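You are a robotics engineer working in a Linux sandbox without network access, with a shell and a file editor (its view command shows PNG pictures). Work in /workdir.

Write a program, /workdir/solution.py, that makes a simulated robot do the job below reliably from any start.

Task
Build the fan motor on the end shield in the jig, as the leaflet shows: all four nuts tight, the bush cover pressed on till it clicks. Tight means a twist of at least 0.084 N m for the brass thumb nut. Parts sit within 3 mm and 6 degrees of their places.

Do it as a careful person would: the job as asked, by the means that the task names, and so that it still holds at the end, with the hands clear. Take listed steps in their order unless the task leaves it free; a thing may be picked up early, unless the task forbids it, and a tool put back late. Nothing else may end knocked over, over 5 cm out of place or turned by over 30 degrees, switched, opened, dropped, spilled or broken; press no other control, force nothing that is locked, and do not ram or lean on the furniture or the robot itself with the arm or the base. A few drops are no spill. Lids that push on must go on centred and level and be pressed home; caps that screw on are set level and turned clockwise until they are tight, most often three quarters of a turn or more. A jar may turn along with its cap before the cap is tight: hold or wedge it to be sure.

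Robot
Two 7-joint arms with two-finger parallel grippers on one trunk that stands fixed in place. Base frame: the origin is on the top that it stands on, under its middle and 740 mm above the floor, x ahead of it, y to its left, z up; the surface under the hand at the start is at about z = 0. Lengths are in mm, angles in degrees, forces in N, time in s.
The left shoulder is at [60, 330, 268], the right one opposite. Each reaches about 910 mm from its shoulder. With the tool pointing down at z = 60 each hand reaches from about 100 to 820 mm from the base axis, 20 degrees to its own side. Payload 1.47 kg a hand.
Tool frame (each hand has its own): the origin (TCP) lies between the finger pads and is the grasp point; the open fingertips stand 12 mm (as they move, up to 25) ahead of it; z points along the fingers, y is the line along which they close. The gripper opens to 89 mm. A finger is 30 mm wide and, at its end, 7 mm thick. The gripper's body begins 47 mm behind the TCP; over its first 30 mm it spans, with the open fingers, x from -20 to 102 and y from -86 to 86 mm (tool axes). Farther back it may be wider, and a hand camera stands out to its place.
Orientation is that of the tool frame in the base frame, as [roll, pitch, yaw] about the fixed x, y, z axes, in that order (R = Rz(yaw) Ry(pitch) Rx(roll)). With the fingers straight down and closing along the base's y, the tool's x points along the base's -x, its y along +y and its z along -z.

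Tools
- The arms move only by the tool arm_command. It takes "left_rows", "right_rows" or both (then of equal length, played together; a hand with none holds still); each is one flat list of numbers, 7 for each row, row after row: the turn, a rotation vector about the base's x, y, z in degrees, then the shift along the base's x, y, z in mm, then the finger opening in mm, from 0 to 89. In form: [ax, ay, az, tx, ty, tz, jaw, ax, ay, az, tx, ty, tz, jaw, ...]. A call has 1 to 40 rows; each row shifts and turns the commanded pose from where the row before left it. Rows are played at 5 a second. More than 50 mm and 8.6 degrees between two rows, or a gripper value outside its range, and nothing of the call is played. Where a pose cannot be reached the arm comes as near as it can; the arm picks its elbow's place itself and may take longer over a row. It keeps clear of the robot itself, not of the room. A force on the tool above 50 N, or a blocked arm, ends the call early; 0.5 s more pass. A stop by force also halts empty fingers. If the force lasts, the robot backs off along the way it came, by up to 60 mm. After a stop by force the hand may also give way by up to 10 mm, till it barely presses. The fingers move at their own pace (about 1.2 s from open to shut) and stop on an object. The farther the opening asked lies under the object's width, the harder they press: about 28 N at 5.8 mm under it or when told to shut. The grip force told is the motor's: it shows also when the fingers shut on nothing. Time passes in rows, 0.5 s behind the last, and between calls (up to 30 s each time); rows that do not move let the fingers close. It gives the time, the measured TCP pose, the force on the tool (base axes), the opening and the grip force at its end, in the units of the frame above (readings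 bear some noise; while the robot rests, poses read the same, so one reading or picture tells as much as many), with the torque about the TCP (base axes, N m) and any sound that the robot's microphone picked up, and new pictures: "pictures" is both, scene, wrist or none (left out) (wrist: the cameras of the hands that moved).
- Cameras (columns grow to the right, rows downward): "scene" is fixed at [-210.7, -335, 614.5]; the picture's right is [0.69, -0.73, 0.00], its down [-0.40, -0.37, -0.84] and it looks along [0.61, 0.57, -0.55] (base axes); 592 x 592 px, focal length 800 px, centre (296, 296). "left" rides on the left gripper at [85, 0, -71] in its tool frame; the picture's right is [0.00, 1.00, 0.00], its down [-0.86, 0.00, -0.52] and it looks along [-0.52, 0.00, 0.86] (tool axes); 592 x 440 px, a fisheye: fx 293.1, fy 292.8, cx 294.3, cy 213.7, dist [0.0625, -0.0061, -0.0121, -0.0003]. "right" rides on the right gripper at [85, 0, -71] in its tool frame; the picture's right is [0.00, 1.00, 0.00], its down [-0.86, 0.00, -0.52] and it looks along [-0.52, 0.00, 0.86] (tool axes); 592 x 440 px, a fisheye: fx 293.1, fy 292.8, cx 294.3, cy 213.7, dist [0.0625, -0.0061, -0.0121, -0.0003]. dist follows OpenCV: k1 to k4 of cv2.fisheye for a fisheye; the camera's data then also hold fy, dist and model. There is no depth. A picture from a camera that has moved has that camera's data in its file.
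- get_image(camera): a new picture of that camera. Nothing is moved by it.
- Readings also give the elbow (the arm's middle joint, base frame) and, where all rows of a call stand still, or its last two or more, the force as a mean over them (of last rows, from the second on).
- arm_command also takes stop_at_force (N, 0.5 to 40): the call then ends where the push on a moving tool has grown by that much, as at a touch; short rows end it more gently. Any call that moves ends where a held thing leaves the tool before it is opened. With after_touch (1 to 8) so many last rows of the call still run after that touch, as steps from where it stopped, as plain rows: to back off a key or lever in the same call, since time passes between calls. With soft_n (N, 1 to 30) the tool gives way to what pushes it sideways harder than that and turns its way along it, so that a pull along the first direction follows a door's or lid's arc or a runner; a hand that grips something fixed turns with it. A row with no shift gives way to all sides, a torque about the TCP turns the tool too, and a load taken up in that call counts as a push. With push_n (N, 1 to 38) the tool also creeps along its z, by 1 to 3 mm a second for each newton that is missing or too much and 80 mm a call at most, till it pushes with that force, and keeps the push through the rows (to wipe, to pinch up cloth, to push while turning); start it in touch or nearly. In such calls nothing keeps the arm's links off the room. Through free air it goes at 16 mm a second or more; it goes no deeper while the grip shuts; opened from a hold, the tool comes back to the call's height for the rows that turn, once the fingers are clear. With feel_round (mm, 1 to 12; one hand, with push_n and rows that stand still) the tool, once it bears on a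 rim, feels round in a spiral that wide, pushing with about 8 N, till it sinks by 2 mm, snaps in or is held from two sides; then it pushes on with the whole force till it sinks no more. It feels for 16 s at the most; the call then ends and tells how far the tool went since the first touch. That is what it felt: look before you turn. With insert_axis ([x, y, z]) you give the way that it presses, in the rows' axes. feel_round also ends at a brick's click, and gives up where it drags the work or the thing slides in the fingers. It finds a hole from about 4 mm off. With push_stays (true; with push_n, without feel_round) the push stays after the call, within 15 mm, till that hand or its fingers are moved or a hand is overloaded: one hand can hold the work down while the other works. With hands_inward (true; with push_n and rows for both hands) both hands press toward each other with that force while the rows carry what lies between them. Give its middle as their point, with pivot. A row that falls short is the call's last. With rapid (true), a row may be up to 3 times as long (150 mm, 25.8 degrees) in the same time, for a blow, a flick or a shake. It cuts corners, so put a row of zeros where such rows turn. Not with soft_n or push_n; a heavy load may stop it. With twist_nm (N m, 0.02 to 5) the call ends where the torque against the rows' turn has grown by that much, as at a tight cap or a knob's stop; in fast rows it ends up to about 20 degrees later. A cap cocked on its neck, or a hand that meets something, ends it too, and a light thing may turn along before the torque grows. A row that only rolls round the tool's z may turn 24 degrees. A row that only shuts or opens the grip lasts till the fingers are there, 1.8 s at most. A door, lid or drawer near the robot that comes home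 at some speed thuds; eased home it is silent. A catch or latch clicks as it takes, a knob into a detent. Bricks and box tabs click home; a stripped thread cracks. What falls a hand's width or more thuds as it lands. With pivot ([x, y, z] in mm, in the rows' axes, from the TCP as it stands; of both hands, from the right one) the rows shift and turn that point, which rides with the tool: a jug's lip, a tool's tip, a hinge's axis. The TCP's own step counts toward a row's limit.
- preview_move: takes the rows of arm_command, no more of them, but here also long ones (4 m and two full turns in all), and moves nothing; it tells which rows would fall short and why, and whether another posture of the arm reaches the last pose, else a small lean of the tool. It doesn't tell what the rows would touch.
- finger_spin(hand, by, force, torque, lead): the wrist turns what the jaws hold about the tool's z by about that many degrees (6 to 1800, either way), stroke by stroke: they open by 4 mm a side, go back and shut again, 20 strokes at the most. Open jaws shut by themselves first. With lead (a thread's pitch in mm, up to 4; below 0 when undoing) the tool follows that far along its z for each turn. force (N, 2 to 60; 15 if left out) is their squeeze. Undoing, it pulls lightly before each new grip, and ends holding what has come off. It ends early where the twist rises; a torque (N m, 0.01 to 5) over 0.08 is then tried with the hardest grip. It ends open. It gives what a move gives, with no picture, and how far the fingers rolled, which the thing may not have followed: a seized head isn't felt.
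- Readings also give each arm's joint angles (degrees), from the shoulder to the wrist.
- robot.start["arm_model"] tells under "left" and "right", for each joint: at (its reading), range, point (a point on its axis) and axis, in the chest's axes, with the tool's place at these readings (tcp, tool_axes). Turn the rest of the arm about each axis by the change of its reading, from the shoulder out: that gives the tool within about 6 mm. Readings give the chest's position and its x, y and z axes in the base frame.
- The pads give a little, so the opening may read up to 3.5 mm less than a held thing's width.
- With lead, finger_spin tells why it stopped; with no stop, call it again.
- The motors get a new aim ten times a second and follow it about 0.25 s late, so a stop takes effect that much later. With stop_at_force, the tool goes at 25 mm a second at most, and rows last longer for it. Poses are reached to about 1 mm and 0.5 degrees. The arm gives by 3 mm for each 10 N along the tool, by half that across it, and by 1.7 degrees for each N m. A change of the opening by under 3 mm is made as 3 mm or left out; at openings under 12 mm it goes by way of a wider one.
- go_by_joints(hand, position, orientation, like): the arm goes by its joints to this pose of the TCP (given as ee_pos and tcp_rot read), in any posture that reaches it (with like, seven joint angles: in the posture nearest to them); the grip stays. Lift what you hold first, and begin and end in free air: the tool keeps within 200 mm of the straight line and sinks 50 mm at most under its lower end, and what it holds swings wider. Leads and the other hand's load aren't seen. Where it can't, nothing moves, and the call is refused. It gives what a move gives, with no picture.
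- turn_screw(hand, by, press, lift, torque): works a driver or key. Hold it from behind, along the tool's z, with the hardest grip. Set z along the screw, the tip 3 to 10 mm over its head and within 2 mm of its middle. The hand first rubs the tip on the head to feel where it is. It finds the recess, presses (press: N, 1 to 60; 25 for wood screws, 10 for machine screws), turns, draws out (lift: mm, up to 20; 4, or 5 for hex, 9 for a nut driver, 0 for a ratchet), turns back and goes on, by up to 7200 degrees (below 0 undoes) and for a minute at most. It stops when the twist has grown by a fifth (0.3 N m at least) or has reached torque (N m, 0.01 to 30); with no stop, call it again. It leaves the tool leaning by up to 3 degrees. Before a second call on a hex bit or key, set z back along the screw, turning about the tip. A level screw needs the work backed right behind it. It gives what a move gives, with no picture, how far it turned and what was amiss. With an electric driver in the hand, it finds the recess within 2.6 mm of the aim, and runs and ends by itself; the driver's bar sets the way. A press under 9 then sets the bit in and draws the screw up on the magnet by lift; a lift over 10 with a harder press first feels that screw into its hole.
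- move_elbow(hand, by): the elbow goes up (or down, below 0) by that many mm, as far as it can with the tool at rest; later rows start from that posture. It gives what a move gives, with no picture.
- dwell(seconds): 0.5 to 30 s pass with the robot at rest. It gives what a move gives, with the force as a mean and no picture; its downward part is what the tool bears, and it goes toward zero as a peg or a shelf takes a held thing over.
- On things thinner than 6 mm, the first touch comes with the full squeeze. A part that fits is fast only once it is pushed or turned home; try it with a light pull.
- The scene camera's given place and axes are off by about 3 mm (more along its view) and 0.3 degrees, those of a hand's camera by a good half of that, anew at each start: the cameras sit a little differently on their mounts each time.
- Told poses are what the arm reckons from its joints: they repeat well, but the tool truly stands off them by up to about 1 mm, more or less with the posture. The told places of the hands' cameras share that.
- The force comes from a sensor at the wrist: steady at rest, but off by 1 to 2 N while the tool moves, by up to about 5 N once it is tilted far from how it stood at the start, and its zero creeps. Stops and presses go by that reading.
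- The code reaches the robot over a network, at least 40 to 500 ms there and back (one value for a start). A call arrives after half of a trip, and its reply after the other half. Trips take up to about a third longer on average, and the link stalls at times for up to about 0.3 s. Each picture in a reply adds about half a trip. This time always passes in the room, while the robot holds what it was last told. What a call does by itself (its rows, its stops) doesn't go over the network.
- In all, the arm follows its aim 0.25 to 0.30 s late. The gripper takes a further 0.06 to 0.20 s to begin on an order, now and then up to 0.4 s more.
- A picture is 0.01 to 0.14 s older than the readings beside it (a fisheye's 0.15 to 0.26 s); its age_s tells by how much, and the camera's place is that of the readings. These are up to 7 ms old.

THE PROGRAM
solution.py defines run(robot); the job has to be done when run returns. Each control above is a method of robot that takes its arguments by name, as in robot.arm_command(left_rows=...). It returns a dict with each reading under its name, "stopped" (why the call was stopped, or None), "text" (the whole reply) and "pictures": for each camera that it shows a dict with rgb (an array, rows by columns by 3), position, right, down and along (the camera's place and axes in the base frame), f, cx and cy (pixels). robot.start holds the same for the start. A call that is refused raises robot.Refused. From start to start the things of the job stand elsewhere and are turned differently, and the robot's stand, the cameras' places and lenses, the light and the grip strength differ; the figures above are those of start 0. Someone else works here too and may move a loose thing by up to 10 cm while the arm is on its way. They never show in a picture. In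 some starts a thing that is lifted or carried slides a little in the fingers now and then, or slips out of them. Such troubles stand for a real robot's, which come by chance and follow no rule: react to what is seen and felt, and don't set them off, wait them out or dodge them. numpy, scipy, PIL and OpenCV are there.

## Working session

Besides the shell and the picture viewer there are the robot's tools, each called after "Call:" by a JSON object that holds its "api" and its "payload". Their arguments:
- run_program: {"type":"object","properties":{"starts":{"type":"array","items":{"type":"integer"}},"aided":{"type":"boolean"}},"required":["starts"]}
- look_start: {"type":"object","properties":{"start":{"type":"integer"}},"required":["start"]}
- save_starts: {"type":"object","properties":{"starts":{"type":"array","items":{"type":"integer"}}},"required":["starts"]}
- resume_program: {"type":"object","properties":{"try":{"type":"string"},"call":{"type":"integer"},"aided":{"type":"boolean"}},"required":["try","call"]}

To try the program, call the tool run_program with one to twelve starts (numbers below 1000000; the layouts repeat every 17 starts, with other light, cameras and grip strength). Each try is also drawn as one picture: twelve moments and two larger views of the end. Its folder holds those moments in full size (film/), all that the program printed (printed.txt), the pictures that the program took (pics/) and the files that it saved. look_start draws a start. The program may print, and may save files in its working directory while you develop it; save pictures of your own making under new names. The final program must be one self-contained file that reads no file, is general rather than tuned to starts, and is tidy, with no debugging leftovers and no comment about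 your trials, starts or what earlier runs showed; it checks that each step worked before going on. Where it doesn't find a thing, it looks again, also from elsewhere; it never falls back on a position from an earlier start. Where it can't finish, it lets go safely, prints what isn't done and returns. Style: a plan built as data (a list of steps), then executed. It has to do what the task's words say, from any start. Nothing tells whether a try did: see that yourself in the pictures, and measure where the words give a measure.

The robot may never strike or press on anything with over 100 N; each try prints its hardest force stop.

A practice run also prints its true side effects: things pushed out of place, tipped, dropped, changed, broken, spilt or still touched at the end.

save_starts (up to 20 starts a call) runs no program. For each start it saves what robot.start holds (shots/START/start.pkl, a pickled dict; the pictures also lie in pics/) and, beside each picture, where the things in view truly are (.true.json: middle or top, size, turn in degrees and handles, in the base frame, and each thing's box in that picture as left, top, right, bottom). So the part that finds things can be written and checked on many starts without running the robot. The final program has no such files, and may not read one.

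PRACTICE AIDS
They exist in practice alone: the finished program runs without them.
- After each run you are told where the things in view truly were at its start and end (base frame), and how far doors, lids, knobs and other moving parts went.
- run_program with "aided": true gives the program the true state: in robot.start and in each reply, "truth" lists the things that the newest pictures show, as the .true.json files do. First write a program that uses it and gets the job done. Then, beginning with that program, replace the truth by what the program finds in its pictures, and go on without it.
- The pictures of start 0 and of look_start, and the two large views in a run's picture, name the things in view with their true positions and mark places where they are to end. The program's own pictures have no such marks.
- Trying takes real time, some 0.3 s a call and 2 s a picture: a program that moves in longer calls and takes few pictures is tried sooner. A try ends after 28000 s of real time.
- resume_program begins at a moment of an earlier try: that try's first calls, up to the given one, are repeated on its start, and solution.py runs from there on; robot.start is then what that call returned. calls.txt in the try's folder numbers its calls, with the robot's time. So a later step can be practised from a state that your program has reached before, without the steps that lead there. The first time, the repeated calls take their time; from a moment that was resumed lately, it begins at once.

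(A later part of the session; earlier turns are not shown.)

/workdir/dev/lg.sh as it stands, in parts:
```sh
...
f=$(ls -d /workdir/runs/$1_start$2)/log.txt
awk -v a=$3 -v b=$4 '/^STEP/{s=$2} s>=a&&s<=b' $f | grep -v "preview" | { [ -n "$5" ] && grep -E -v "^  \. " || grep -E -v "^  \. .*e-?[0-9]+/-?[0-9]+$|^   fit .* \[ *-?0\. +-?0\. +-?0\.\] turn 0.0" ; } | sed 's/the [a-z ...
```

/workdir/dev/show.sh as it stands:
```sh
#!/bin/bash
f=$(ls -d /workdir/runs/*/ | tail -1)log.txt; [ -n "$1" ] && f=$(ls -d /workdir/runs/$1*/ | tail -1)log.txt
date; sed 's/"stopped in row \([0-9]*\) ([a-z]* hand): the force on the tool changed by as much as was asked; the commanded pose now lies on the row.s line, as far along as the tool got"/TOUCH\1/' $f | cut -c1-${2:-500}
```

Call:
{"api": "run_program", "payload": {"starts": [4,6,15,52,54,56,58,59,61,63,64,65], "aided": true}}

```text
start 4: the program ran to its end; ended at 1963 s after 775 calls; force stops 0; side effects: none; picture: runs/016_start4/film.png
truly, at the start (base frame, mm): bronze bush middle [273.0, -5.0, 7.0], turned -133.0 degrees; felt oil ring middle [607.0, 297.0, 23.0], turned -135.0 degrees; bronze bush middle [209.0, 166.0, 7.0], turned -156.0 degrees; felt oil ring middle [568.0, 258.0, 23.0], turned -135.0 degrees; wound stator middle [506.0, 472.0, 21.0], turned 52.0 degrees; cage rotor middle [420.0, 327.0, 16.0], turned 135.0 degrees; blue spacer middle [459.0, 154.0, 6.0], turned -65.0 degrees; red fibre washer middle [530.0, 219.0, 22.0], turned -135.0 degrees; front end shield middle [62.0, 179.0, 13.0], turned 89.0 degrees; white shaft collar middle [242.0, -52.0, 8.0], turned -75.0 degrees; box capacitor middle [198.0, 76.0, 16.0], turned -178.0 degrees; brass thumb nut middle [476.0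, 252.0, 7.0], turned -118.0 degrees; brass thumb nut middle [234.0, 227.0, 7.0], turned -22.0 degrees; brass thumb nut middle [372.0, 299.0, 7.0], turned -13.0 degrees; brass thumb nut middle [168.0, -112.0, 7.0], turned -21.0 degrees; black bush cover middle [416.0, 116.0, 8.0], turned -31.0 degrees
truly, at the end (base frame, mm): wound stator middle [328.0, 187.0, 52.0], turned -45.0 degrees; cage rotor middle [328.0, 187.0, 76.0], turned 100.0 degrees; front end shield middle [328.0, 187.0, 76.0], turned 135.0 degrees; white shaft collar middle [328.0, 187.0, 109.0], turned -32.0 degrees; box capacitor middle [360.0, 155.0, 40.0], turned -135.0 degrees; brass thumb nut middle [295.0, 187.0, 92.0], turned 71.0 degrees; brass thumb nut middle [327.0, 219.0, 92.0], turned 84.0 degrees; brass thumb nut middle [327.0, 154.0, 92.0], turned 81.0 degrees; brass thumb nut middle [360.0, 187.0, 92.0], turned 71.0 degrees; black bush cover middle [328.0, 187.0, 92.0], turned -58.0 degrees; fan motor leaflet middle [487.0, -43.0, 133.0], turned -141.0 degrees
Trying again: the right arm has no clear way.

start 6: the program ran to its end; ended at 1537 s after 1032 calls; force stops 0; side effects: none; picture: runs/016_start6/film.png
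truly, at the start (base frame, mm): bronze bush middle [246.0, 181.0, 7.0], turned 135.0 degrees; felt oil ring middle [320.0, 339.0, 23.0], turned -90.0 degrees; bronze bush middle [-37.0, 288.0, 7.0], turned -179.0 degrees; felt oil ring middle [320.0, 284.0, 23.0], turned -90.0 degrees; wound stator middle [287.0, 442.0, 21.0], turned -37.0 degrees; cage rotor middle [-4.0, 102.0, 50.0], turned 7.0 degrees; blue spacer middle [203.0, 186.0, 6.0], turned -71.0 degrees; red fibre washer middle [320.0, 229.0, 22.0], turned -90.0 degrees; front end shield middle [129.0, -58.0, 13.0], turned -83.0 degrees; white shaft collar middle [333.0, -43.0, 8.0], turned 19.0 degrees; box capacitor middle [58.0, 89.0, 16.0], turned 138.0 degrees; brass thumb nut middle [165.0, -322.0, 7.0], turned 144.0 degrees; brass thumb nut middle [287.0, -161.0, 7.0], turned 94.0 degrees; brass thumb nut middle [150.0, 189.0, 7.0], turned 145.0 degrees; brass thumb nut middle [245.0, -139.0, 7.0], turned -129.0 degrees; black bush cover middle [398.0, -236.0, 8.0], turned -165.0 degrees
truly, at the end (base frame, mm): felt oil ring middle [320.0, 339.0, 23.0], turned -90.0 degrees; bronze bush middle [-37.0, 288.0, 7.0], turned -179.0 degrees; wound stator middle [200.0, 63.0, 52.0], turned -90.0 degrees; cage rotor middle [200.0, 64.0, 76.0], turned -11.0 degrees; front end shield middle [200.0, 63.0, 76.0], turned 180.0 degrees; white shaft collar middle [333.0, -43.0, 8.0], turned 19.0 degrees; box capacitor middle [246.0, 63.0, 40.0], turned 90.0 degrees; brass thumb nut middle [165.0, -322.0, 7.0], turned 144.0 degrees; brass thumb nut middle [177.0, 41.0, 92.0], turned 1.0 degrees; brass thumb nut middle [177.0, 87.0, 92.0], turned -106.0 degrees; brass thumb nut middle [223.0, 87.0,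 92.0], turned 5.0 degrees; black bush cover middle [398.0, -236.0, 8.0], turned -165.0 degrees; parts bin middle [480.0, -680.0, 63.0], turned -88.0 degrees
Trying again: the right arm has no clear way.
Trying again: the nut is out of reach.
Trying again: the nut is out of reach.
Trying again: the nut is out of reach.
Trying again: the nut is out of reach.
Trying again: the nut is out of reach.
Trying again: the nut is out of reach.
Trying again: the nut is out of reach.
Stopped: the nut is out of reach. Not fitted: nut, bush, felt ring, cover, collar.

start 15: the program ran to its end; ended at 856 s after 429 calls; force stops 0; side effects: none; picture: runs/016_start15/film.png
truly, at the start (base frame, mm): bronze bush middle [427.0, 383.0, 7.0], turned 66.0 degrees; felt oil ring middle [370.0, 589.0, 23.0], turned -90.0 degrees; bronze bush middle [157.0, 246.0, 7.0], turned -152.0 degrees; felt oil ring middle [370.0, 534.0, 23.0], turned -90.0 degrees; wound stator middle [28.0, 498.0, 21.0], turned 166.0 degrees; cage rotor middle [106.0, 502.0, 50.0], turned -50.0 degrees; blue spacer middle [403.0, 338.0, 6.0], turned -21.0 degrees; red fibre washer middle [370.0, 479.0, 22.0], turned -90.0 degrees; front end shield middle [181.0, -26.0, 13.0], turned -74.0 degrees; white shaft collar middle [327.0, 135.0, 8.0], turned 162.0 degrees; box capacitor middle [383.0, 77.0, 16.0], turned 141.0 degrees; brass thumb nut middle [162.0, 153.0, 7.0], turned 173.0 degrees; brass thumb nut middle [422.0, 2.0, 7.0], turned -46.0 degrees; brass thumb nut middle [221.0, 440.0, 7.0], turned -19.0 degrees; brass thumb nut middle [288.0, -29.0, 7.0], turned 63.0 degrees; black bush cover middle [270.0, 165.0, 8.0], turned 66.0 degrees
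truly, at the end (base frame, mm): felt oil ring middle [370.0, 589.0, 23.0], turned -90.0 degrees; bronze bush middle [157.0, 246.0, 7.0], turned -152.0 degrees; wound stator middle [250.0, 315.0, 52.0], turned 0.0 degrees; cage rotor middle [250.0, 314.0, 76.0], turned -124.0 degrees; front end shield middle [250.0, 315.0, 77.0], turned 0.0 degrees; white shaft collar middle [327.0, 135.0, 8.0], turned 162.0 degrees; box capacitor middle [296.0, 315.0, 40.0], turned 90.0 degrees; brass thumb nut middle [152.0, 99.0, 9.0], turned -37.0 degrees; brass thumb nut middle [422.0, 2.0, 7.0], turned -46.0 degrees; brass thumb nut middle [221.0, 440.0, 7.0], turned -19.0 degrees; brass thumb nut middle [227.0, 291.0, 92.0], turned 115.0 degrees; black bush cover middle [270.0, 165.0, 8.0], turned 66.0 degrees; parts bin middle [530.0, -430.0, 63.0], turned -88.0 degrees; rear end shield middle [264.0, 314.0, 58.0], turned -90.0 degrees
Trying again: the right arm was stopped: stopped in row 19 (right hand): the arm was blocked (forearm on something outside); the commanded pose is now the measured one.
Trying again: the right arm was stopped: stopped in row 4 (right hand): the arm was blocked (forearm on something outside); the commanded pose is now the measured one.
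Trying again: the right arm was stopped: stopped in row 3 (right hand): the arm was blocked (forearm on something outside); the commanded pose is now the measured one.
Trying again: the right arm was stopped: stopped in row 2 (right hand): the arm was blocked (forearm on something outside); the commanded pose is now the measured one.
Trying again: the right arm was stopped: stopped in row 2 (right hand): the arm was blocked (forearm on something outside); the commanded pose is now the measured one.
Trying again: the right arm was stopped: stopped in row 3 (right hand): the arm was blocked (forearm on something outside); the commanded pose is now the measured one.
Trying again: the right arm was stopped: stopped in row 2 (right hand): the arm was blocked (forearm on something outside); the commanded pose is now the measured one.
Stopped: the right arm was stopped: stopped in row 3 (right hand): the arm was blocked (forearm on something outside); the commanded pose is now the measured one. Not fitted: nut, nut, nut, bush, felt ring, cover, collar.

start 52: the program ran to its end; ended at 1730 s after 760 calls; force stops 0; side effects: none; picture: runs/016_start52/film.png
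truly, at the start (base frame, mm): bronze bush middle [259.0, -176.0, 7.0], turned 9.0 degrees; felt oil ring middle [370.0, 289.0, 23.0], turned -90.0 degrees; bronze bush middle [225.0, -99.0, 7.0], turned 45.0 degrees; felt oil ring middle [370.0, 234.0, 23.0], turned -90.0 degrees; wound stator middle [278.0, 166.0, 21.0], turned -69.0 degrees; cage rotor middle [109.0, 252.0, 50.0], turned -158.0 degrees; blue spacer middle [431.0, 240.0, 6.0], turned -87.0 degrees; red fibre washer middle [370.0, 179.0, 22.0], turned -90.0 degrees; front end shield middle [131.0, 88.0, 13.0], turned 136.0 degrees; white shaft collar middle [398.0, -253.0, 8.0], turned -118.0 degrees; box capacitor middle [385.0, 29.0, 16.0], turned -172.0 degrees; brass thumb nut middle [233.0, -334.0, 7.0], turned 111.0 degrees; brass thumb nut middle [408.0, 91.0, 7.0], turned -76.0 degrees; brass thumb nut middle [315.0, -213.0, 7.0], turned -156.0 degrees; brass thumb nut middle [355.0, 90.0, 7.0], turned -79.0 degrees; black bush cover middle [191.0, -152.0, 8.0], turned -108.0 degrees
truly, at the end (base frame, mm): wound stator middle [251.0, 14.0, 52.0], turned -90.0 degrees; cage rotor middle [251.0, 14.0, 76.0], turned 172.0 degrees; front end shield middle [250.0, 14.0, 76.0], turned -180.0 degrees; white shaft collar middle [250.0, 14.0, 109.0], turned -43.0 degrees; box capacitor middle [296.0, 13.0, 40.0], turned 90.0 degrees; brass thumb nut middle [227.0, 37.0, 92.0], turned 174.0 degrees; brass thumb nut middle [273.0, 36.0, 92.0], turned -36.0 degrees; brass thumb nut middle [227.0, -9.0, 92.0], turned -7.0 degrees; brass thumb nut middle [273.0, -10.0, 92.0], turned -39.0 degrees; black bush cover middle [250.0, 14.0, 92.0], turned -152.0 degrees
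Trying again: the left arm has no clear way.
Trying again: the left arm was stopped: stopped in row 20 (left hand): the arm was blocked (forearm on something outside); the commanded pose is now the measured one.

start 54: the program ran to its end; ended at 102 s after 64 calls; force stops 0; side effects: none; picture: runs/016_start54/film.png
truly, at the start (base frame, mm): bronze bush middle [418.0, 159.0, 7.0], turned -42.0 degrees; felt oil ring middle [370.0, 489.0, 23.0], turned -97.0 degrees; bronze bush middle [175.0, 231.0, 7.0], turned -97.0 degrees; felt oil ring middle [370.0, 434.0, 23.0], turned -90.0 degrees; wound stator middle [462.0, 530.0, 21.0], turned 55.0 degrees; cage rotor middle [310.0, 473.0, 50.0], turned 69.0 degrees; blue spacer middle [416.0, 230.0, 6.0], turned -9.0 degrees; red fibre washer middle [370.0, 379.0, 22.0], turned -90.0 degrees; front end shield middle [238.0, 379.0, 13.0], turned -115.0 degrees; white shaft collar middle [259.0, 80.0, 8.0], turned 109.0 degrees; box capacitor middle [253.0, 33.0, 16.0], turned 31.0 degrees; brass thumb nut middle [393.0, 318.0, 7.0], turned -94.0 degrees; brass thumb nut middle [303.0, 86.0, 7.0], turned -172.0 degrees; brass thumb nut middle [102.0, 183.0, 7.0], turned -143.0 degrees; brass thumb nut middle [387.0, 67.0, 7.0], turned -97.0 degrees; black bush cover middle [396.0, -84.0, 8.0], turned 48.0 degrees
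truly, at the end (base frame, mm): bronze bush middle [418.0, 159.0, 7.0], turned -42.0 degrees; felt oil ring middle [370.0, 489.0, 23.0], turned -97.0 degrees; bronze bush middle [175.0, 231.0, 7.0], turned -97.0 degrees; felt oil ring middle [370.0, 434.0, 23.0], turned -90.0 degrees; wound stator middle [462.0, 530.0, 21.0], turned 55.0 degrees; cage rotor middle [310.0, 473.0, 50.0], turned 69.0 degrees; blue spacer middle [416.0, 230.0, 6.0], turned -9.0 degrees; red fibre washer middle [370.0, 379.0, 22.0], turned -90.0 degrees; front end shield middle [238.0, 379.0, 13.0], turned -115.0 degrees; white shaft collar middle [259.0, 80.0, 8.0], turned 109.0 degrees; box capacitor middle [253.0, 33.0, 16.0], turned 31.0 degrees; brass thumb nut middle [393.0, 318.0, 7.0], turned -94.0 degrees; brass thumb nut middle [303.0, 86.0, 7.0], turned -172.0 degrees; brass thumb nut middle [102.0, 183.0, 7.0], turned -143.0 degrees; brass thumb nut middle [387.0, 67.0, 7.0], turned -97.0 degrees; black bush cover middle [396.0, -84.0, 8.0], turned 48.0 degrees
Stopped: the bench is not in view. Not fitted: capacitor, bush, felt ring, stator, rotor, spacer, washer, front shield, nut, nut, nut, nut, bush, felt ring, cover, collar.

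start 56: the program ran to its end; ended at 1799 s after 812 calls; force stops 0; side effects: none; picture: runs/016_start56/film.png
truly, at the start (base frame, mm): bronze bush middle [197.0, 215.0, 7.0], turned 33.0 degrees; felt oil ring middle [607.0, 296.0, 23.0], turned -135.0 degrees; bronze bush middle [627.0, 440.0, 7.0], turned -36.0 degrees; felt oil ring middle [569.0, 257.0, 23.0], turned -135.0 degrees; wound stator middle [255.0, 329.0, 21.0], turned 17.0 degrees; cage rotor middle [480.0, 141.0, 50.0], turned -92.0 degrees; blue spacer middle [552.0, 489.0, 6.0], turned 67.0 degrees; red fibre washer middle [530.0, 218.0, 22.0], turned -135.0 degrees; front end shield middle [172.0, 68.0, 13.0], turned 59.0 degrees; white shaft collar middle [366.0, 78.0, 8.0], turned 50.0 degrees; box capacitor middle [300.0, -7.0, 16.0], turned -82.0 degrees; brass thumb nut middle [386.0, 269.0, 7.0], turned 110.0 degrees; brass thumb nut middle [120.0, 31.0, 7.0], turned -150.0 degrees; brass thumb nut middle [143.0, -90.0, 7.0], turned 62.0 degrees; brass thumb nut middle [271.0, -64.0, 7.0], turned -167.0 degrees; black bush cover middle [379.0, 19.0, 8.0], turned -9.0 degrees
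truly, at the end (base frame, mm): wound stator middle [329.0, 187.0, 52.0], turned -44.0 degrees; cage rotor middle [329.0, 187.0, 76.0], turned -105.0 degrees; front end shield middle [329.0, 187.0, 76.0], turned 45.0 degrees; white shaft collar middle [329.0, 186.0, 109.0], turned 50.0 degrees; box capacitor middle [361.0, 155.0, 40.0], turned 46.0 degrees; brass thumb nut middle [328.0, 154.0, 92.0], turned 83.0 degrees; brass thumb nut middle [328.0, 219.0, 92.0], turned 60.0 degrees; brass thumb nut middle [360.0, 187.0, 92.0], turned 23.0 degrees; brass thumb nut middle [295.0, 187.0, 92.0], turned 136.0 degrees; black bush cover middle [329.0, 187.0, 92.0], turned 20.0 degrees; fan motor leaflet middle [531.0, -51.0, 133.0], turned -131.0 degrees
Trying again: the fingers did not close on the bush.
Trying again: the left arm was stopped: stopped in row 26 (left hand): the arm was blocked (forearm on something outside); the commanded pose is now the measured one.
Trying again: the fingers did not close on the felt ring.

start 58: the program ran to its end; ended at 1863 s after 858 calls; force stops 0; side effects: none; picture: runs/016_start58/film.png
truly, at the start (base frame, mm): bronze bush middle [246.0, 417.0, 7.0], turned 166.0 degrees; felt oil ring middle [420.0, 439.0, 23.0], turned -90.0 degrees; bronze bush middle [268.0, 9.0, 7.0], turned 23.0 degrees; felt oil ring middle [420.0, 384.0, 23.0], turned -90.0 degrees; wound stator middle [427.0, 62.0, 21.0], turned -81.0 degrees; cage rotor middle [289.0, 375.0, 50.0], turned 83.0 degrees; blue spacer middle [438.0, 536.0, 6.0], turned 16.0 degrees; red fibre washer middle [420.0, 329.0, 22.0], turned -90.0 degrees; front end shield middle [203.0, 264.0, 13.0], turned -100.0 degrees; white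 shaft collar middle [317.0, -34.0, 8.0], turned 126.0 degrees; box capacitor middle [370.0, -11.0, 16.0], turned -77.0 degrees; brass thumb nut middle [400.0, 203.0, 7.0], turned 30.0 degrees; brass thumb nut middle [199.0, -216.0, 7.0], turned 101.0 degrees; brass thumb nut middle [537.0, -90.0, 7.0], turned -115.0 degrees; brass thumb nut middle [217.0, 37.0, 7.0], turned -149.0 degrees; black bush cover middle [155.0, 189.0, 8.0], turned 25.0 degrees
truly, at the end (base frame, mm): wound stator middle [301.0, 164.0, 52.0], turned -90.0 degrees; cage rotor middle [301.0, 164.0, 76.0], turned 68.0 degrees; front end shield middle [300.0, 165.0, 76.0], turned 0.0 degrees; white shaft collar middle [301.0, 164.0, 109.0], turned -174.0 degrees; box capacitor middle [346.0, 165.0, 40.0], turned -90.0 degrees; brass thumb nut middle [277.0, 187.0, 92.0], turned 94.0 degrees; brass thumb nut middle [323.0, 187.0, 92.0], turned 85.0 degrees; brass thumb nut middle [323.0, 141.0, 92.0], turned -65.0 degrees; brass thumb nut middle [277.0, 141.0, 92.0], turned -32.0 degrees; black bush cover middle [300.0, 165.0, 92.0], turned 84.0 degrees
Trying again: the fingers did not close on the felt ring.

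start 59: the program ran to its end; ended at 1904 s after 824 calls; force stops 0; side effects: none; picture: runs/016_start59/film.png
truly, at the start (base frame, mm): bronze bush middle [565.0, 163.0, 7.0], turned 138.0 degrees; felt oil ring middle [607.0, 297.0, 23.0], turned -135.0 degrees; bronze bush middle [476.0, 264.0, 7.0], turned -154.0 degrees; felt oil ring middle [568.0, 258.0, 23.0], turned -135.0 degrees; wound stator middle [309.0, 362.0, 21.0], turned -53.0 degrees; cage rotor middle [416.0, 99.0, 50.0], turned -107.0 degrees; blue spacer middle [535.0, 299.0, 6.0], turned -13.0 degrees; red fibre washer middle [530.0, 219.0, 22.0], turned -135.0 degrees; front end shield middle [161.0, 270.0, 13.0], turned -78.0 degrees; white shaft collar middle [306.0, -152.0, 8.0], turned -108.0 degrees; box capacitor middle [254.0, 9.0, 16.0], turned -161.0 degrees; brass thumb nut middle [272.0, 278.0, 7.0], turned -178.0 degrees; brass thumb nut middle [418.0, 5.0, 7.0], turned -69.0 degrees; brass thumb nut middle [316.0, -64.0, 7.0], turned 110.0 degrees; brass thumb nut middle [202.0, 15.0, 7.0], turned 79.0 degrees; black bush cover middle [94.0, 85.0, 8.0], turned -5.0 degrees
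truly, at the end (base frame, mm): wound stator middle [328.0, 186.0, 52.0], turned -135.0 degrees; cage rotor middle [329.0, 187.0, 76.0], turned -117.0 degrees; front end shield middle [329.0, 188.0, 76.0], turned 45.0 degrees; white shaft collar middle [328.0, 188.0, 109.0], turned -109.0 degrees; box capacitor middle [362.0, 155.0, 40.0], turned -135.0 degrees; brass thumb nut middle [296.0, 187.0, 92.0], turned 70.0 degrees; brass thumb nut middle [329.0, 154.0, 92.0], turned -50.0 degrees; brass thumb nut middle [361.0, 187.0, 92.0], turned 42.0 degrees; brass thumb nut middle [329.0, 219.0, 92.0], turned 43.0 degrees; black bush cover middle [329.0, 188.0, 92.0], turned -52.0 degrees; fan motor leaflet middle [570.0, -37.0, 133.0], turned -134.0 degrees
Trying again: the felt ring is not clearly seen.
Trying again: the fingers did not close on the stator.

start 61: the program ran to its end; ended at 2168 s after 946 calls; force stops 0; side effects: none; picture: runs/016_start61/film.png
truly, at the start (base frame, mm): bronze bush middle [258.0, 213.0, 7.0], turned 141.0 degrees; felt oil ring middle [370.0, 389.0, 23.0], turned -90.0 degrees; bronze bush middle [425.0, 495.0, 7.0], turned 166.0 degrees; felt oil ring middle [370.0, 334.0, 23.0], turned -90.0 degrees; wound stator middle [302.0, 289.0, 21.0], turned 6.0 degrees; cage rotor middle [406.0, 71.0, 15.0], turned -88.0 degrees; blue spacer middle [156.0, 164.0, 6.0], turned 138.0 degrees; red fibre washer middle [370.0, 279.0, 22.0], turned -90.0 degrees; front end shield middle [194.0, -53.0, 13.0], turned -34.0 degrees; white shaft collar middle [112.0, 151.0, 8.0], turned -64.0 degrees; box capacitor middle [271.0, -23.0, 16.0], turned 17.0 degrees; brass thumb nut middle [314.0, -41.0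, 7.0], turned -113.0 degrees; brass thumb nut middle [67.0, 105.0, 7.0], turned -117.0 degrees; brass thumb nut middle [357.0, 120.0, 7.0], turned -170.0 degrees; brass thumb nut middle [433.0, -17.0, 7.0], turned 124.0 degrees; black bush cover middle [384.0, -170.0, 8.0], turned -140.0 degrees
truly, at the end (base frame, mm): wound stator middle [249.0, 114.0, 52.0], turned -1.0 degrees; cage rotor middle [250.0, 115.0, 76.0], turned 14.0 degrees; front end shield middle [250.0, 115.0, 76.0], turned -90.0 degrees; white shaft collar middle [250.0, 115.0, 109.0], turned -78.0 degrees; box capacitor middle [296.0, 115.0, 40.0], turned 90.0 degrees; brass thumb nut middle [227.0, 91.0, 92.0], turned -38.0 degrees; brass thumb nut middle [227.0, 137.0, 92.0], turned -127.0 degrees; brass thumb nut middle [273.0, 137.0, 92.0], turned 107.0 degrees; brass thumb nut middle [273.0, 91.0, 92.0], turned -145.0 degrees; black bush cover middle [250.0, 115.0, 92.0], turned -78.0 degrees
Trying again: the rotor is not in the fingers.
Trying again: the rotor is not in the fingers.
Trying again: the nut is not in the fingers.
Trying again: the nut is not in the fingers.

start 63: the program ran to its end; ended at 1839 s after 749 calls; force stops 0; side effects: none; picture: runs/016_start63/film.png
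truly, at the start (base frame, mm): bronze bush middle [190.0, 250.0, 7.0], turned 83.0 degrees; felt oil ring middle [420.0, 339.0, 23.0], turned -90.0 degrees; bronze bush middle [369.0, 177.0, 7.0], turned 144.0 degrees; felt oil ring middle [420.0, 284.0, 23.0], turned -90.0 degrees; wound stator middle [194.0, 388.0, 21.0], turned 149.0 degrees; cage rotor middle [436.0, 63.0, 50.0], turned -82.0 degrees; blue spacer middle [310.0, 409.0, 6.0], turned -161.0 degrees; red fibre washer middle [420.0, 229.0, 22.0], turned -90.0 degrees; front end shield middle [185.0, 79.0, 13.0], turned -63.0 degrees; white shaft collar middle [458.0, -114.0, 8.0], turned 62.0 degrees; box capacitor middle [266.0, 234.0, 16.0], turned 142.0 degrees; brass thumb nut middle [293.0, -55.0, 7.0], turned 27.0 degrees; brass thumb nut middle [416.0, 129.0, 7.0], turned -5.0 degrees; brass thumb nut middle [485.0, -45.0, 7.0], turned -40.0 degrees; brass thumb nut middle [387.0, -201.0, 7.0], turned -165.0 degrees; black bush cover middle [251.0, -114.0, 8.0], turned 92.0 degrees
truly, at the end (base frame, mm): wound stator middle [300.0, 63.0, 52.0], turned 89.0 degrees; cage rotor middle [300.0, 64.0, 76.0], turned -144.0 degrees; front end shield middle [300.0, 64.0, 76.0], turned 0.0 degrees; white shaft collar middle [299.0, 64.0, 109.0], turned 122.0 degrees; box capacitor middle [346.0, 64.0, 40.0], turned 90.0 degrees; brass thumb nut middle [277.0, 87.0, 92.0], turned 24.0 degrees; brass thumb nut middle [323.0, 41.0, 92.0], turned -34.0 degrees; brass thumb nut middle [277.0, 41.0, 92.0], turned -37.0 degrees; brass thumb nut middle [323.0, 87.0, 92.0], turned -29.0 degrees; black bush cover middle [300.0, 64.0, 92.0], turned 62.0 degrees

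start 64: the program ran to its end; ended at 3136 s after 1816 calls; force stops 0; side effects: none; picture: runs/016_start64/film.png
truly, at the start (base frame, mm): bronze bush middle [266.0, -133.0, 7.0], turned -35.0 degrees; felt oil ring middle [369.0, 289.0, 23.0], turned -97.0 degrees; bronze bush middle [100.0, 256.0, 7.0], turned 40.0 degrees; felt oil ring middle [370.0, 234.0, 23.0], turned -90.0 degrees; wound stator middle [503.0, 302.0, 21.0], turned -174.0 degrees; cage rotor middle [217.0, 346.0, 50.0], turned -96.0 degrees; blue spacer middle [309.0, 180.0, 6.0], turned 159.0 degrees; red fibre washer middle [370.0, 179.0, 22.0], turned -90.0 degrees; front end shield middle [228.0, 181.0, 13.0], turned -114.0 degrees; white shaft collar middle [358.0, 4.0, 8.0], turned -91.0 degrees; box capacitor middle [212.0, -164.0, 16.0], turned -52.0 degrees; brass thumb nut middle [83.0, 177.0, 7.0], turned -58.0 degrees; brass thumb nut middle [281.0, -278.0, 7.0], turned -30.0 degrees; brass thumb nut middle [306.0, -203.0, 7.0], turned 135.0 degrees; brass thumb nut middle [220.0, 115.0, 7.0], turned 70.0 degrees; black bush cover middle [379.0, -361.0, 8.0], turned 72.0 degrees
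truly, at the end (base frame, mm): felt oil ring middle [369.0, 289.0, 23.0], turned -97.0 degrees; bronze bush middle [100.0, 256.0, 7.0], turned 40.0 degrees; wound stator middle [250.0, 14.0, 52.0], turned 179.0 degrees; cage rotor middle [250.0, 14.0, 76.0], turned 171.0 degrees; front end shield middle [250.0, 14.0, 76.0], turned -91.0 degrees; white shaft collar middle [452.0, 22.0, 8.0], turned 41.0 degrees; box capacitor middle [296.0, 13.0, 40.0], turned -91.0 degrees; brass thumb nut middle [227.0, 37.0, 92.0], turned -42.0 degrees; brass thumb nut middle [361.0, -4.0, 7.0], turned -111.0 degrees; brass thumb nut middle [227.0, -9.0, 92.0], turned -45.0 degrees; brass thumb nut middle [273.0, 37.0, 92.0], turned -58.0 degrees; black bush cover middle [379.0, -361.0, 8.0], turned 72.0 degrees
Trying again: the fingers did not close on the nut.
Trying again: the nut is not in the fingers.
Trying again: the nut is not to be seen.
Trying again: the nut is not to be seen.
Trying again: the nut is not to be seen.
Trying again: the nut is not to be seen.
Trying again: the nut is not to be seen.
Trying again: the nut is not to be seen.
Trying again: the nut is not to be seen.
Stopped: the nut is not to be seen. Not fitted: nut, bush, felt ring, cover, collar.

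start 65: the program ran to its end; ended at 1279 s after 734 calls; force stops 0; side effects: none; picture: runs/016_start65/film.png
truly, at the start (base frame, mm): bronze bush middle [364.0, 326.0, 7.0], turned -151.0 degrees; felt oil ring middle [607.0, 297.0, 23.0], turned -135.0 degrees; bronze bush middle [419.0, 100.0, 7.0], turned 74.0 degrees; felt oil ring middle [568.0, 258.0, 23.0], turned -135.0 degrees; wound stator middle [211.0, 104.0, 21.0], turned -100.0 degrees; cage rotor middle [471.0, 419.0, 50.0], turned 71.0 degrees; blue spacer middle [419.0, 287.0, 6.0], turned 16.0 degrees; red fibre washer middle [530.0, 219.0, 22.0], turned -135.0 degrees; front end shield middle [164.0, -39.0, 13.0], turned 64.0 degrees; white shaft collar middle [311.0, 67.0, 8.0], turned 118.0 degrees; box capacitor middle [224.0, -138.0, 16.0], turned -79.0 degrees; brass thumb nut middle [206.0, 197.0, 7.0], turned 99.0 degrees; brass thumb nut middle [266.0, 355.0, 7.0], turned 101.0 degrees; brass thumb nut middle [304.0, -53.0, 7.0], turned -43.0 degrees; brass thumb nut middle [75.0, -26.0, 7.0], turned 88.0 degrees; black bush cover middle [130.0, 64.0, 8.0], turned 107.0 degrees
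truly, at the end (base frame, mm): felt oil ring middle [607.0, 297.0, 23.0], turned -135.0 degrees; bronze bush middle [419.0, 100.0, 7.0], turned 74.0 degrees; wound stator middle [328.0, 187.0, 52.0], turned -44.0 degrees; cage rotor middle [328.0, 187.0, 76.0], turned 11.0 degrees; front end shield middle [328.0, 187.0, 76.0], turned 136.0 degrees; white shaft collar middle [311.0, 67.0, 8.0], turned 118.0 degrees; box capacitor middle [360.0, 154.0, 40.0], turned 46.0 degrees; brass thumb nut middle [328.0, 220.0, 92.0], turned 75.0 degrees; brass thumb nut middle [360.0, 187.0, 92.0], turned 76.0 degrees; brass thumb nut middle [295.0, 187.0, 92.0], turned -45.0 degrees; brass thumb nut middle [75.0, -26.0, 7.0], turned 88.0 degrees; black bush cover middle [130.0, 64.0, 8.0], turned 107.0 degrees; fan motor leaflet middle [548.0, -20.0, 133.0], turned -133.0 degrees
Trying again: the right arm was stopped: stopped in row 14 (right hand): the arm was blocked (forearm on something outside); the commanded pose is now the measured one.
Trying again: the nut is out of reach.
Trying again: the nut is out of reach.
Trying again: the nut is out of reach.
Trying again: the nut is out of reach.
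Trying again: the nut is out of reach.
Trying again: the nut is out of reach.
Trying again: the nut is out of reach.
Stopped: the nut is out of reach. Not fitted: nut, bush, felt ring, cover, collar.
```

```bash
cd /workdir; for s in 4 6 15 52 54 56 58 59 61 63 64 65; do echo "== $s"; grep -h -E "^END|RETIGHT" runs/016_start$s/log.txt | sed 's/.*fingers rolled/rolled/' | cut -c1-130; done; grep -h -E "blocked" runs/016_start*/log.txt | cut -c1-200 | awk '!s[$3]++' | head -14
```

```text
== 4
rolled: 2.0 strokes: 2 stopped: the twist at the wrist rose to the torque asked for
rolled: 1.0 strokes: 2 stopped: the twist at the wrist rose to the torque asked for
END t 1963 real 3771
== 6
END t 1358 real 2871
== 15
END t 856 real 1578
== 52
rolled: 1.0 strokes: 2 stopped: the twist at the wrist rose to the torque asked for
rolled: 1.0 strokes: 2 stopped: the twist at the wrist rose to the torque asked for
END t 1730 real 3388
== 54
END t 102 real 105
== 56
rolled: 2.0 strokes: 2 stopped: the twist at the wrist rose to the torque asked for
rolled: 2.0 strokes: 2 stopped: the twist at the wrist rose to the torque asked for
END t 1799 real 3613
== 58
rolled: 2.0 strokes: 2 stopped: the twist at the wrist rose to the torque asked for
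rolled: 2.0 strokes: 2 stopped: the twist at the wrist rose to the torque asked for
END t 1863 real 3505
== 59
rolled: 1.0 strokes: 2 stopped: the twist at the wrist rose to the torque asked for
rolled: 1.0 strokes: 2 stopped: the twist at the wrist rose to the torque asked for
END t 1904 real 4153
== 61
rolled: 1.0 strokes: 2 stopped: the twist at the wrist rose to the torque asked for
rolled: 1.0 strokes: 2 stopped: the twist at the wrist rose to the torque asked for
END t 2167 real 4217
== 63
rolled: 1.0 strokes: 2 stopped: the twist at the wrist rose to the torque asked for
rolled: 2.0 strokes: 2 stopped: the twist at the wrist rose to the torque asked for
END t 1839 real 3773
== 64
END t 3136 real 4138
== 65
END t 1214 real 2512
  . 412 838s r 28r j25 [ 349.4 -128.   194.9] F [0.1 0.  0.6] w 24.8 0.0 e135/-109 the right forearm leant on something, up to 38 N stops so far: 1 stopped in row 19 (right hand): the arm was blocked 
 TROUBLE fit the right arm was stopped: stopped in row 19 (right hand): the arm was blocked (forearm on something outside); the commanded pose is now the measured one
  . 415 842s r 11r j25 [ 363.  -189.   224.4] F [ 0.2 -0.1  0.2] w 24.8 0.1 e156/-64 the right forearm leant on something, up to 44 N hardest press of base, trunk or arm so far: 44 N stops so far: 2 s
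  . 417 843s r 9r j25 [ 364.7 -206.5  233.1] F [ 0.4 -0.1  0. ] w 24.8 0.0 e154/-76 the right forearm leant on something, up to 30 N hardest press of base, trunk or arm so far: 44 N stops so far: 3 st
  . 419 845s r 8r j25 [ 364.7 -210.2  233.5] F [ 0.1 -0.2  0.3] w 24.8 0.1 e157/-66 the right forearm leant on something, up to 41 N hardest press of base, trunk or arm so far: 44 N stops so far: 4 st
  . 421 847s r 8r j25 [ 365.5 -224.3  239.7] F [ 0.3 -0.5  0.3] w 24.8 0.0 e159/-64 the right forearm leant on something, up to 63 N hardest press of base, trunk or arm so far: 60 N stops so far: 5 st
  . 423 849s r 8r j25 [ 365.5 -238.4  247.1] F [ 0.4 -0.1  0.1] w 24.8 0.0 e157/-75 the right forearm leant on something, up to 27 N hardest press of base, trunk or arm so far: 60 N stops so far: 6 st
  . 425 851s r 7r j25 [ 364.5 -242.8  247.7] F [ 0.4 -0.1  0.2] w 24.8 0.0 e160/-64 the right forearm leant on something, up to 55 N hardest press of base, trunk or arm so far: 60 N stops so far: 7 st
  . 427 854s r 7r j25 [ 364.1 -256.8  255. ] F [ 0.4 -0.2  0.3] w 24.8 0.0 e160/-65 the right forearm leant on something, up to 59 N hardest press of base, trunk or arm so far: 60 N stops so far: 8 st
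  . 429 856s r 6r j25 [ 362.1 -272.4  262.1] F [ 0.1  0.  -0.2] w 24.8 0.1 e161/-67 the right forearm leant on something, up to 63 N hardest press of base, trunk or arm so far: 60 N stops so far: 9 st
  . 520 1067s l 20r j25 [334.6 492.2  68.4] F [ 0.   0.3 -0.4] w 24.9 0.1 e101/185 the left forearm leant on something, up to 90 N hardest press of base, trunk or arm so far: 54 N stops so far: 1 stop
  . 368 580s l 26r j0 [ 263.7 -107.4   74.6] F [ 0.2  0.1 -0.8] w 12.7 27.7 e71/238 the left forearm leant on something, up to 40 N stops so far: 1 stopped in row 26 (left hand): the arm was blocked (
  . 435 824s l 5r j0 stop_at=4 [ 127.2 -100.7   47. ] F [ 0.   0.4 -0.1] w 12.7 27.9 e66/262 the left forearm leant on something, up to 45 N hardest press of base, trunk or arm so far: 35 N stops so f
  . 338 549s r 14r j0 [170.3 132.8  58.6] F [ 1.  -1.2 -1. ] w 13.2 27.9 e63/-175 the right forearm leant on something, up to 74 N hardest press of base, trunk or arm so far: 73 N stops so far: 1 stop
```

```bash
cd /workdir; show(){ grep -v preview runs/016_start$1/log.txt | grep -v "^   fit" | awk -v a=$2 -v b=$3 '/^  \. /{n=$2} n>=a&&n<=b' | sed -E 's/ F \[[^]]*\] w [0-9.]+ [0-9.-]+//; s/stopped in row [0-9]* \([a-z]* hand\)//; s/TRUE.*//' | cut -c1-${W:-150}; }; declare -f show > dev/show.sh; show 15 378 413; echo; show 52 500 526
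```

```text
  . 378 687s l finger_spin by=1800 lead=0.7 torque=0.12 [227.3 291.9 114.8] e-29/120 fingers rolled: 1050.0 strokes: 7
  . 379 747s l finger_spin by=1800 lead=0.7 torque=0.12 [226.6 291.6 112.3] e-42/182 fingers rolled: 900.0 strokes: 6
  . 380 783s l finger_spin by=1800 lead=0.7 torque=0.12 [227.1 291.5 111.4] e-28/116 fingers rolled: 207.0 strokes: 4 stopped: the twist at the wrist 
  . 381 785s l 8r j20 [226.4 291.3 170.1] e-23/134
  . 382 786s l 2r j20 picture=wrist [226.4 291.4 169.8] e-23/134
 AFTER nut [226.8 290.4  84. ] 
STEP 9 nut call 382 t 786 real 1523
  . 383 788s l move_elbow by=200 [226.4 291.2 169.8] e-0/1 left hand out of reach, approached as far as the arm can: row 1
  . 385 792s l 14r j20 [190.3 555.9 341.1] e-15/80
  . 388 795s r 1r j25 [ 311.1 -397.2  340.6] e13/71
  . 390 799s r 18r j25 [173.4 152.5  67.4] e120/133
  . 391 800s r 2r j25 picture=wrist [173.7 152.   67.6] e120/132
 INSPECT nut@[162.3 152.9   6.3] ax[-0.99, 0.11, 0.0] yaw174 -> nut@[160.8 153.1   6.3] ax[-0.99, 0.13, 0.0] yaw173 score 0.63 
 TAKE r use nut@[160.8 153.1   6.3] ax[-0.99, 0.13, 0.0] yaw173 [ 77. 494.  27. -84.  -0.] > [ 77. 434.  28.  61.  68.]
  . 394 804s r move_elbow by=200 [173.4 152.3  67.4] e170/15 right hand out of reach, approached as far as the arm can: row 1
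  . 396 805s r 1r j25 [172.3 151.1  67.2] e170/16
  . 397 808s r 11r j25 stop_at=5 [172.1 151.2  26.7] e153/58
  . 398 809s r 1r j25 [172.  151.   26.9] e153/58
  . 399 810s r 1r j25 [171.9 152.4  26.9] e152/58
  . 400 811s r 1r j25 [172.1 151.   26.9] e152/58
  . 401 812s r 2r j25 picture=wrist [172.  151.1  26.9] e152/58
 OPEN_END 0.11 true False
  . 402 814s r 1r j0 [172.  151.1  26.9] e152/58
  . 403 815s r 3r j0 [172.  151.1  26.9] e152/58
  . 404 817s r 6r j0 [172.8 152.3  67.6] e148/52
  . 406 824s r 27r j0 [159.1  93.2  58. ] e150/73
  . 407 826s r 5r j0 stop_at=4 [159.5  92.4  36.1] e151/82
  . 408 829s r 17r j0 stop_at=2 [160.1  92.4  27.3] e151/86 TOUCH
  . 409 831s r 1r j25 [160.1  92.4  27.3] e151/86
  . 410 833s r 6r j25 [159.9  92.2  72.2] e148/73
  . 412 838s r 28r j25 [ 349.4 -128.   194.9] e135/-109 the right forearm leant on something, up to 38 N stops so far: 1 : the arm was blocked (forear
 TROUBLE fit the right arm was stopped: : the arm was blocked (forearm on something outside); the commanded pose is now the measured one
STEP 9 nut call 412 t 838 real 1565
  . 413 839s r move_elbow by=200 [ 349.9 -128.3  194.8] e155/-52 right hand out of reach, approached as far as the arm can: row 1 the right forearm le

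  . 501 1029s l 1r j25 [ 259.6 -128.4   67.6] e28/47
  . 502 1032s l 11r j25 stop_at=5 [ 259.4 -129.    27.1] e26/55
  . 503 1033s l 1r j25 [ 260.3 -127.7   26.6] e26/55
  . 504 1034s l 1r j25 [ 260.2 -129.6   26.6] e26/55
  . 505 1035s l 1r j25 [ 259.7 -128.7   26.8] e26/55
  . 506 1036s l 2r j25 picture=wrist [ 259.7 -128.6   26.7] e26/55
 OPEN_END 0.05 true True
  . 507 1037s l 1r j0 [ 259.7 -128.7   26.7] e26/55
  . 508 1039s l 3r j0 [ 259.7 -128.7   26.7] e26/55
  . 509 1040s l 6r j0 [ 260.  -128.4   67.6] e29/48
  . 511 1051s l 39r j0 [405.9 517.9  57. ] e112/-214
  . 512 1052s l 5r j0 stop_at=4 [406.7 518.1  36.6] e116/-213
  . 513 1056s l 17r j0 stop_at=2 [406.6 518.3  26.6] e118/-216 TOUCH
  . 514 1057s l 1r j25 [406.5 518.3  26.6] e118/-216
  . 515 1059s l 6r j25 [406.3 518.1  71.4] e110/-212
  . 518 1061s l move_elbow by=200 [406.5 518.5  71.8] e150/-40 left hand out of reach, approached as far as the arm can: row 1
  . 520 1067s l 20r j25 [334.6 492.2  68.4] e101/185 the left forearm leant on something, up to 90 N hardest press of base, trunk or arm so far: 54 N 
 TROUBLE fit the left arm was stopped: : the arm was blocked (forearm on something outside); the commanded pose is now the measured one
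STEP 10 nut call 520 t 1067 real 1819
  . 523 1069s l move_elbow by=200 [334.6 492.   68.1] e124/71 left hand out of reach, approached as far as the arm can: row 1 hardest press of base, t
  . 525 1070s l 3r j25 [407.8 533.7  73.1] e112/-45 hardest press of base, trunk or arm so far: 54 N stops so far: 1
  . 526 1071s l 2r j25 picture=wrist [406.6 533.2  71.9] e112/-44 hardest press of base, trunk or arm so far: 54 N stops so far: 1
 INSPECT nut@[406.6 533.3   8.5] ax[0.0, 0.0, 1.0] yaw90 -> nut@[406.4 529.1   8.5] ax[0.0, 0.0, 1.0] yaw0 score 0.66 
 TAKE l use nut@[406.4 529.1   8.5] ax[0.0, 0.0, 1.0] yaw0 [ 30. 399.  32.   0.   0.] > [-60. 338. 116. -30.   0.]
```

```bash
cd /workdir; . dev/show.sh; show 56 350 369; echo; show 56 415 437; echo; show 65 305 345; cat dev/kin.py | head -40
```

```text
  . 350 551s l 1r j25 [189.8 554.8 339.7] e-1/7
  . 352 556s l 21r j25 [280.3 -64.3  67.2] e58/93
  . 353 558s l 2r j25 picture=wrist [280.5 -64.2  67.6] e58/93
 INSPECT nut@[270.6 -65.9   6.3] ax[0.99, 0.13, 0.0] yaw8 -> nut@[269.5 -64.9   6.3] ax[0.97, 0.24, 0.0] yaw14 score 0.54 
 TAKE l use nut@[269.5 -64.9   6.3] ax[0.97, 0.24, 0.0] yaw14 [-61. 450.  27.  74.  -0.] > [-65. 474.  28. -61.  68.]
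  . 356 561s l move_elbow by=200 [280.7 -64.   67.4] e22/24 left hand out of reach, approached as far as the arm can: row 1
  . 358 562s l 1r j25 [280.8 -62.6  67.7] e21/23
  . 359 565s l 11r j25 stop_at=5 [278.9 -62.5  26.9] e19/31
  . 360 566s l 1r j25 [280.3 -62.4  26.8] e20/31
  . 361 566s l 1r j25 [280.3 -62.4  26.8] e20/32
  . 362 567s l 1r j25 [280.3 -62.3  26.6] e19/32
  . 363 568s l 2r j25 picture=wrist [280.2 -62.4  26.6] e19/32
 OPEN_END 0.11 true False
  . 364 570s l 1r j0 [280.2 -62.4  26.6] e19/32
  . 365 572s l 3r j0 [280.2 -62.4  26.6] e19/32
  . 366 573s l 6r j0 [279.9 -62.5  68.3] e22/23
  . 368 580s l 26r j0 [ 263.7 -107.4   74.6] e71/238 the left forearm leant on something, up to 40 N stops so far: 1 : the arm was blocked (forearm on
 TROUBLE fit the left arm was stopped: : the arm was blocked (forearm on something outside); the commanded pose is now the measured one

  . 416 793s l 1r j25 [383.3 278.8  67.3] e40/-38 stops so far: 1
  . 417 796s l 11r j25 stop_at=5 [383.4 278.7  26.6] e41/-1 stops so far: 1
  . 418 797s l 2r j25 picture=wrist [383.5 278.7  26.8] e41/-1 stops so far: 1
 OPEN_END 0.63 true True
  . 419 799s l 6r j25 [383.4 278.5  67.7] e40/-37 stops so far: 1
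  . 423 808s l 33r j25 [ 139.  -100.3   67. ] e48/55 stops so far: 1
  . 424 809s l 2r j25 picture=wrist [ 138.8 -100.2   66.8] e48/54 stops so far: 1
 INSPECT nut@[143.6 -90.6   6.3] ax[-0.43, -0.9, 0.0] yaw-116 -> nut@[144.3 -88.9   6.3] ax[-0.35, -0.94, 0.0] yaw-110 score 0.54 
 TAKE l use nut@[144.3 -88.9   6.3] ax[-0.35, -0.94, 0.0] yaw-110 [-79. 436.  27. -31.   0.] > [-81. 434.  28. -61.  68.]
  . 428 811s l 1r j25 [140.8 -98.6  68.1] e48/51 stops so far: 1
  . 429 814s l 11r j25 stop_at=5 [140.6 -99.1  26. ] e41/71 stops so far: 1
  . 430 816s l 1r j0 [140.4 -98.9  25.8] e41/71 stops so far: 1
  . 431 817s l 3r j0 [140.4 -98.9  25.8] e41/71 stops so far: 1
  . 432 819s l 6r j0 [140.7 -98.9  68.7] e47/51 stops so far: 1
  . 434 822s l 13r j0 [129.4 -98.5  58.2] e67/264 stops so far: 1
  . 435 824s l 5r j0 stop_at=4 [ 127.2 -100.7   47. ] e66/262 the left forearm leant on something, up to 45 N hardest press of base, trunk or arm so f
  . 436 826s l 1r j25 [ 127.1 -100.8   47.3] e66/262 hardest press of base, trunk or arm so far: 35 N stops so far: 2
  . 437 828s l 6r j25 [ 127.2 -100.7   92. ] e72/264 hardest press of base, trunk or arm so far: 35 N stops so far: 2

  . 305 494s l 3r j0 [165.4 -39.   34. ] e28/19
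  . 306 496s l 6r j0 [164.1 -38.9  80.6] e30/-4
  . 308 499s l 10r j0 [301.  215.9 179.5] e8/-29
  . 309 500s l 2r j0 picture=wrist [300.6 215.5 179.3] e8/-28
 LOAD shift [0. 0. 0.] lean -0.0 front shield@[300.5 215.7 157.8] ax[-0.0, -0.01, 1.0] yaw-135 
  . 310 502s l 2r j0 [329.8 186.  178.7] e10/-27
  . 311 504s l 7r j0 stop_at=4 [328.9 187.3 147.2] e10/-25
  . 312 505s l 1r j0 [328.9 187.4 147.5] e10/-25
  . 313 506s l 1r j0 [329.6 185.9 148.2] e10/-24
  . 314 507s l 1r j0 [330.  187.2 146.9] e10/-24
  . 315 514s l 35r j0 stop_at=4 [328.7 187.1  98.2] e11/-19 TOUCH
 INSERTED height 0.2 off [0.3 0.2 0.2]
  . 316 516s l 1r j64 [328.7 187.1  98.2] e11/-19
  . 317 519s l 9r j64 [328.  186.9 170.6] e10/-27
  . 318 520s l 2r j64 picture=wrist [327.9 186.9 170.3] e10/-27
 AFTER front shield [328.4 187.2  64. ] 
STEP 8 nut call 318 t 520 real 920
  . 320 524s l 14r j64 [190.1 554.7 339.7] e-16/88
  . 323 526s r 1r j25 [ 310.8 -262.9  339. ] e11/61
  . 325 530s r 16r j25 [294.8 -45.9  66.6] e18/3
  . 326 532s r 2r j25 picture=wrist [294.9 -46.3  66.7] e18/2
 INSPECT nut@[303.2 -53.5   6.3] ax[0.78, -0.63, 0.0] yaw-39 -> nut@[305.  -53.1   6.3] ax[0.71, -0.71, 0.0] yaw-45 score 0.55 
 TAKE r use nut@[305.  -53.1   6.3] ax[0.71, -0.71, 0.0] yaw-45 [ 50. 371.  27.  85.  -0.] > [ 77. 474.  28.  61.  68.]
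  . 330 534s r 1r j25 [297.1 -45.   68.1] e18/3
  . 331 537s r 11r j25 stop_at=5 [297.1 -45.5  26.1] e18/-11
  . 332 538s r 1r j25 [297.  -45.3  26.2] e18/-11
  . 333 539s r 2r j25 picture=wrist [297.  -45.3  26.2] e18/-11
 OPEN_END 0.07 true False
  . 334 541s r 1r j0 [297.1 -45.3  26.2] e18/-11
  . 335 542s r 3r j0 [297.1 -45.3  26.2] e18/-11
  . 336 544s r 6r j0 [296.2 -45.   68. ] e19/2
  . 338 549s r 14r j0 [170.3 132.8  58.6] e63/-175 the right forearm leant on something, up to 74 N hardest press of base, trunk or arm so far: 73 N s
 TROUBLE fit the right arm was stopped: : the arm was blocked (forearm on something outside); the commanded pose is now the measured one
  . 340 551s r move_elbow by=200 [170.3 133.2  58.9] e30/-51 right hand out of reach, approached as far as the arm can: row 1 hardest press of base, t
  . 342 556s r 18r j0 [165.4 132.3  58.6] e34/-44 hardest press of base, trunk or arm so far: 73 N stops so far: 1
  . 343 557s r 5r j0 stop_at=4 [164.6 130.6  36.2] e32/-51 hardest press of base, trunk or arm so far: 73 N stops so far: 1
  . 344 560s r 16r j0 stop_at=2 [164.3 131.6  28.7] e32/-54 hardest press of base, trunk or arm so far: 73 N stops so far: 1 TOUCH
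  . 345 562s r 1r j25 [164.2 131.6  28.6] e32/-54 hardest press of base, trunk or arm so far: 73 N stops so far: 1
import numpy as np, pickle
from scipy.spatial.transform import Rotation as Rot
def frame(shift=(0,0,0),turn=(0,0,0)):
    T=np.eye(4); T[:3,:3]=Rot.from_rotvec(turn,degrees=True).as_matrix(); T[:3,3]=shift; return T
def hand_pose(p,yaw,lean=0): return frame(p,(0,0,yaw))@frame(turn=(0,180+lean,0))
class Kin:
    def __init__(s,m):
        s.at=np.array(m['at']); s.pt=np.array(m['point'])+[0,0,268]; s.ax=np.array(m['axis']); s.rng=np.array(m['range'])
        s.T=np.eye(4); s.T[:3,:3]=np.array(m['tool_axes']).T; s.T[:3,3]=np.array(m['tcp'])+[0,0,268]
    def fk(s,q):
        M=np.eye(4); P=[];A=[]
        for p,a,d in zip(s.pt,s.ax,q-s.at):
            P.append(M[:3,:3]@p+M[:3,3]); A.append(M[:3,:3]@a); M=M@frame(p,a*d)@frame(-p)
        return M@s.T,np.array(P),np.array(A)
    def ik(s,T,q,n=30):
        q=np.array(q,float)
        for _ in range(n):
            M,P,A=s.fk(q); e=np.r_[T[:3,3]-M[:3,3],200*Rot.from_matrix(T[:3,:3]@M[:3,:3].T).as_rotvec()]
            J=np.vstack([np.cross(A,M[:3,3]-P).T,200*A.T]); Jp=J.T@np.linalg.inv(J@J.T+100*np.eye(6))
            z=np.zeros(7); z[2]=-np.radians(q[2])*.5
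            q+=np.degrees(np.clip(Jp@e+z-Jp@J@z,-.3,.3))
        return q,np.linalg.norm(e),P
if __name__=='__main__':
    np.set_printoptions(precision=0,suppress=True,linewidth=200)
    s=pickle.load(open('/workdir/shots/0/start.pkl','rb')); K=Kin(s['arm_model']['left'])
    print(K.fk(np.array([17.1,45.1,22.0,147.5,0.3,-77.5,-16.7]))[:2])
    for r in (300,400,500):
      for rel in (-180,-135,-110,-90,-70,-45,-20):
        q=[0,10,0,70,0,60,0]
        for y in np.linspace(-180,rel,4): q,e,P=K.ik(hand_pose((60+r,330,25),y),q)
        q0=q
        for l in np.linspace(0,70,6): q,e,P=K.ik(hand_pose((60+r,330,25),rel,l),q)
        print(r,rel,q0,q,round(e,1),'j6',P[5],'elbow',P[3])
```

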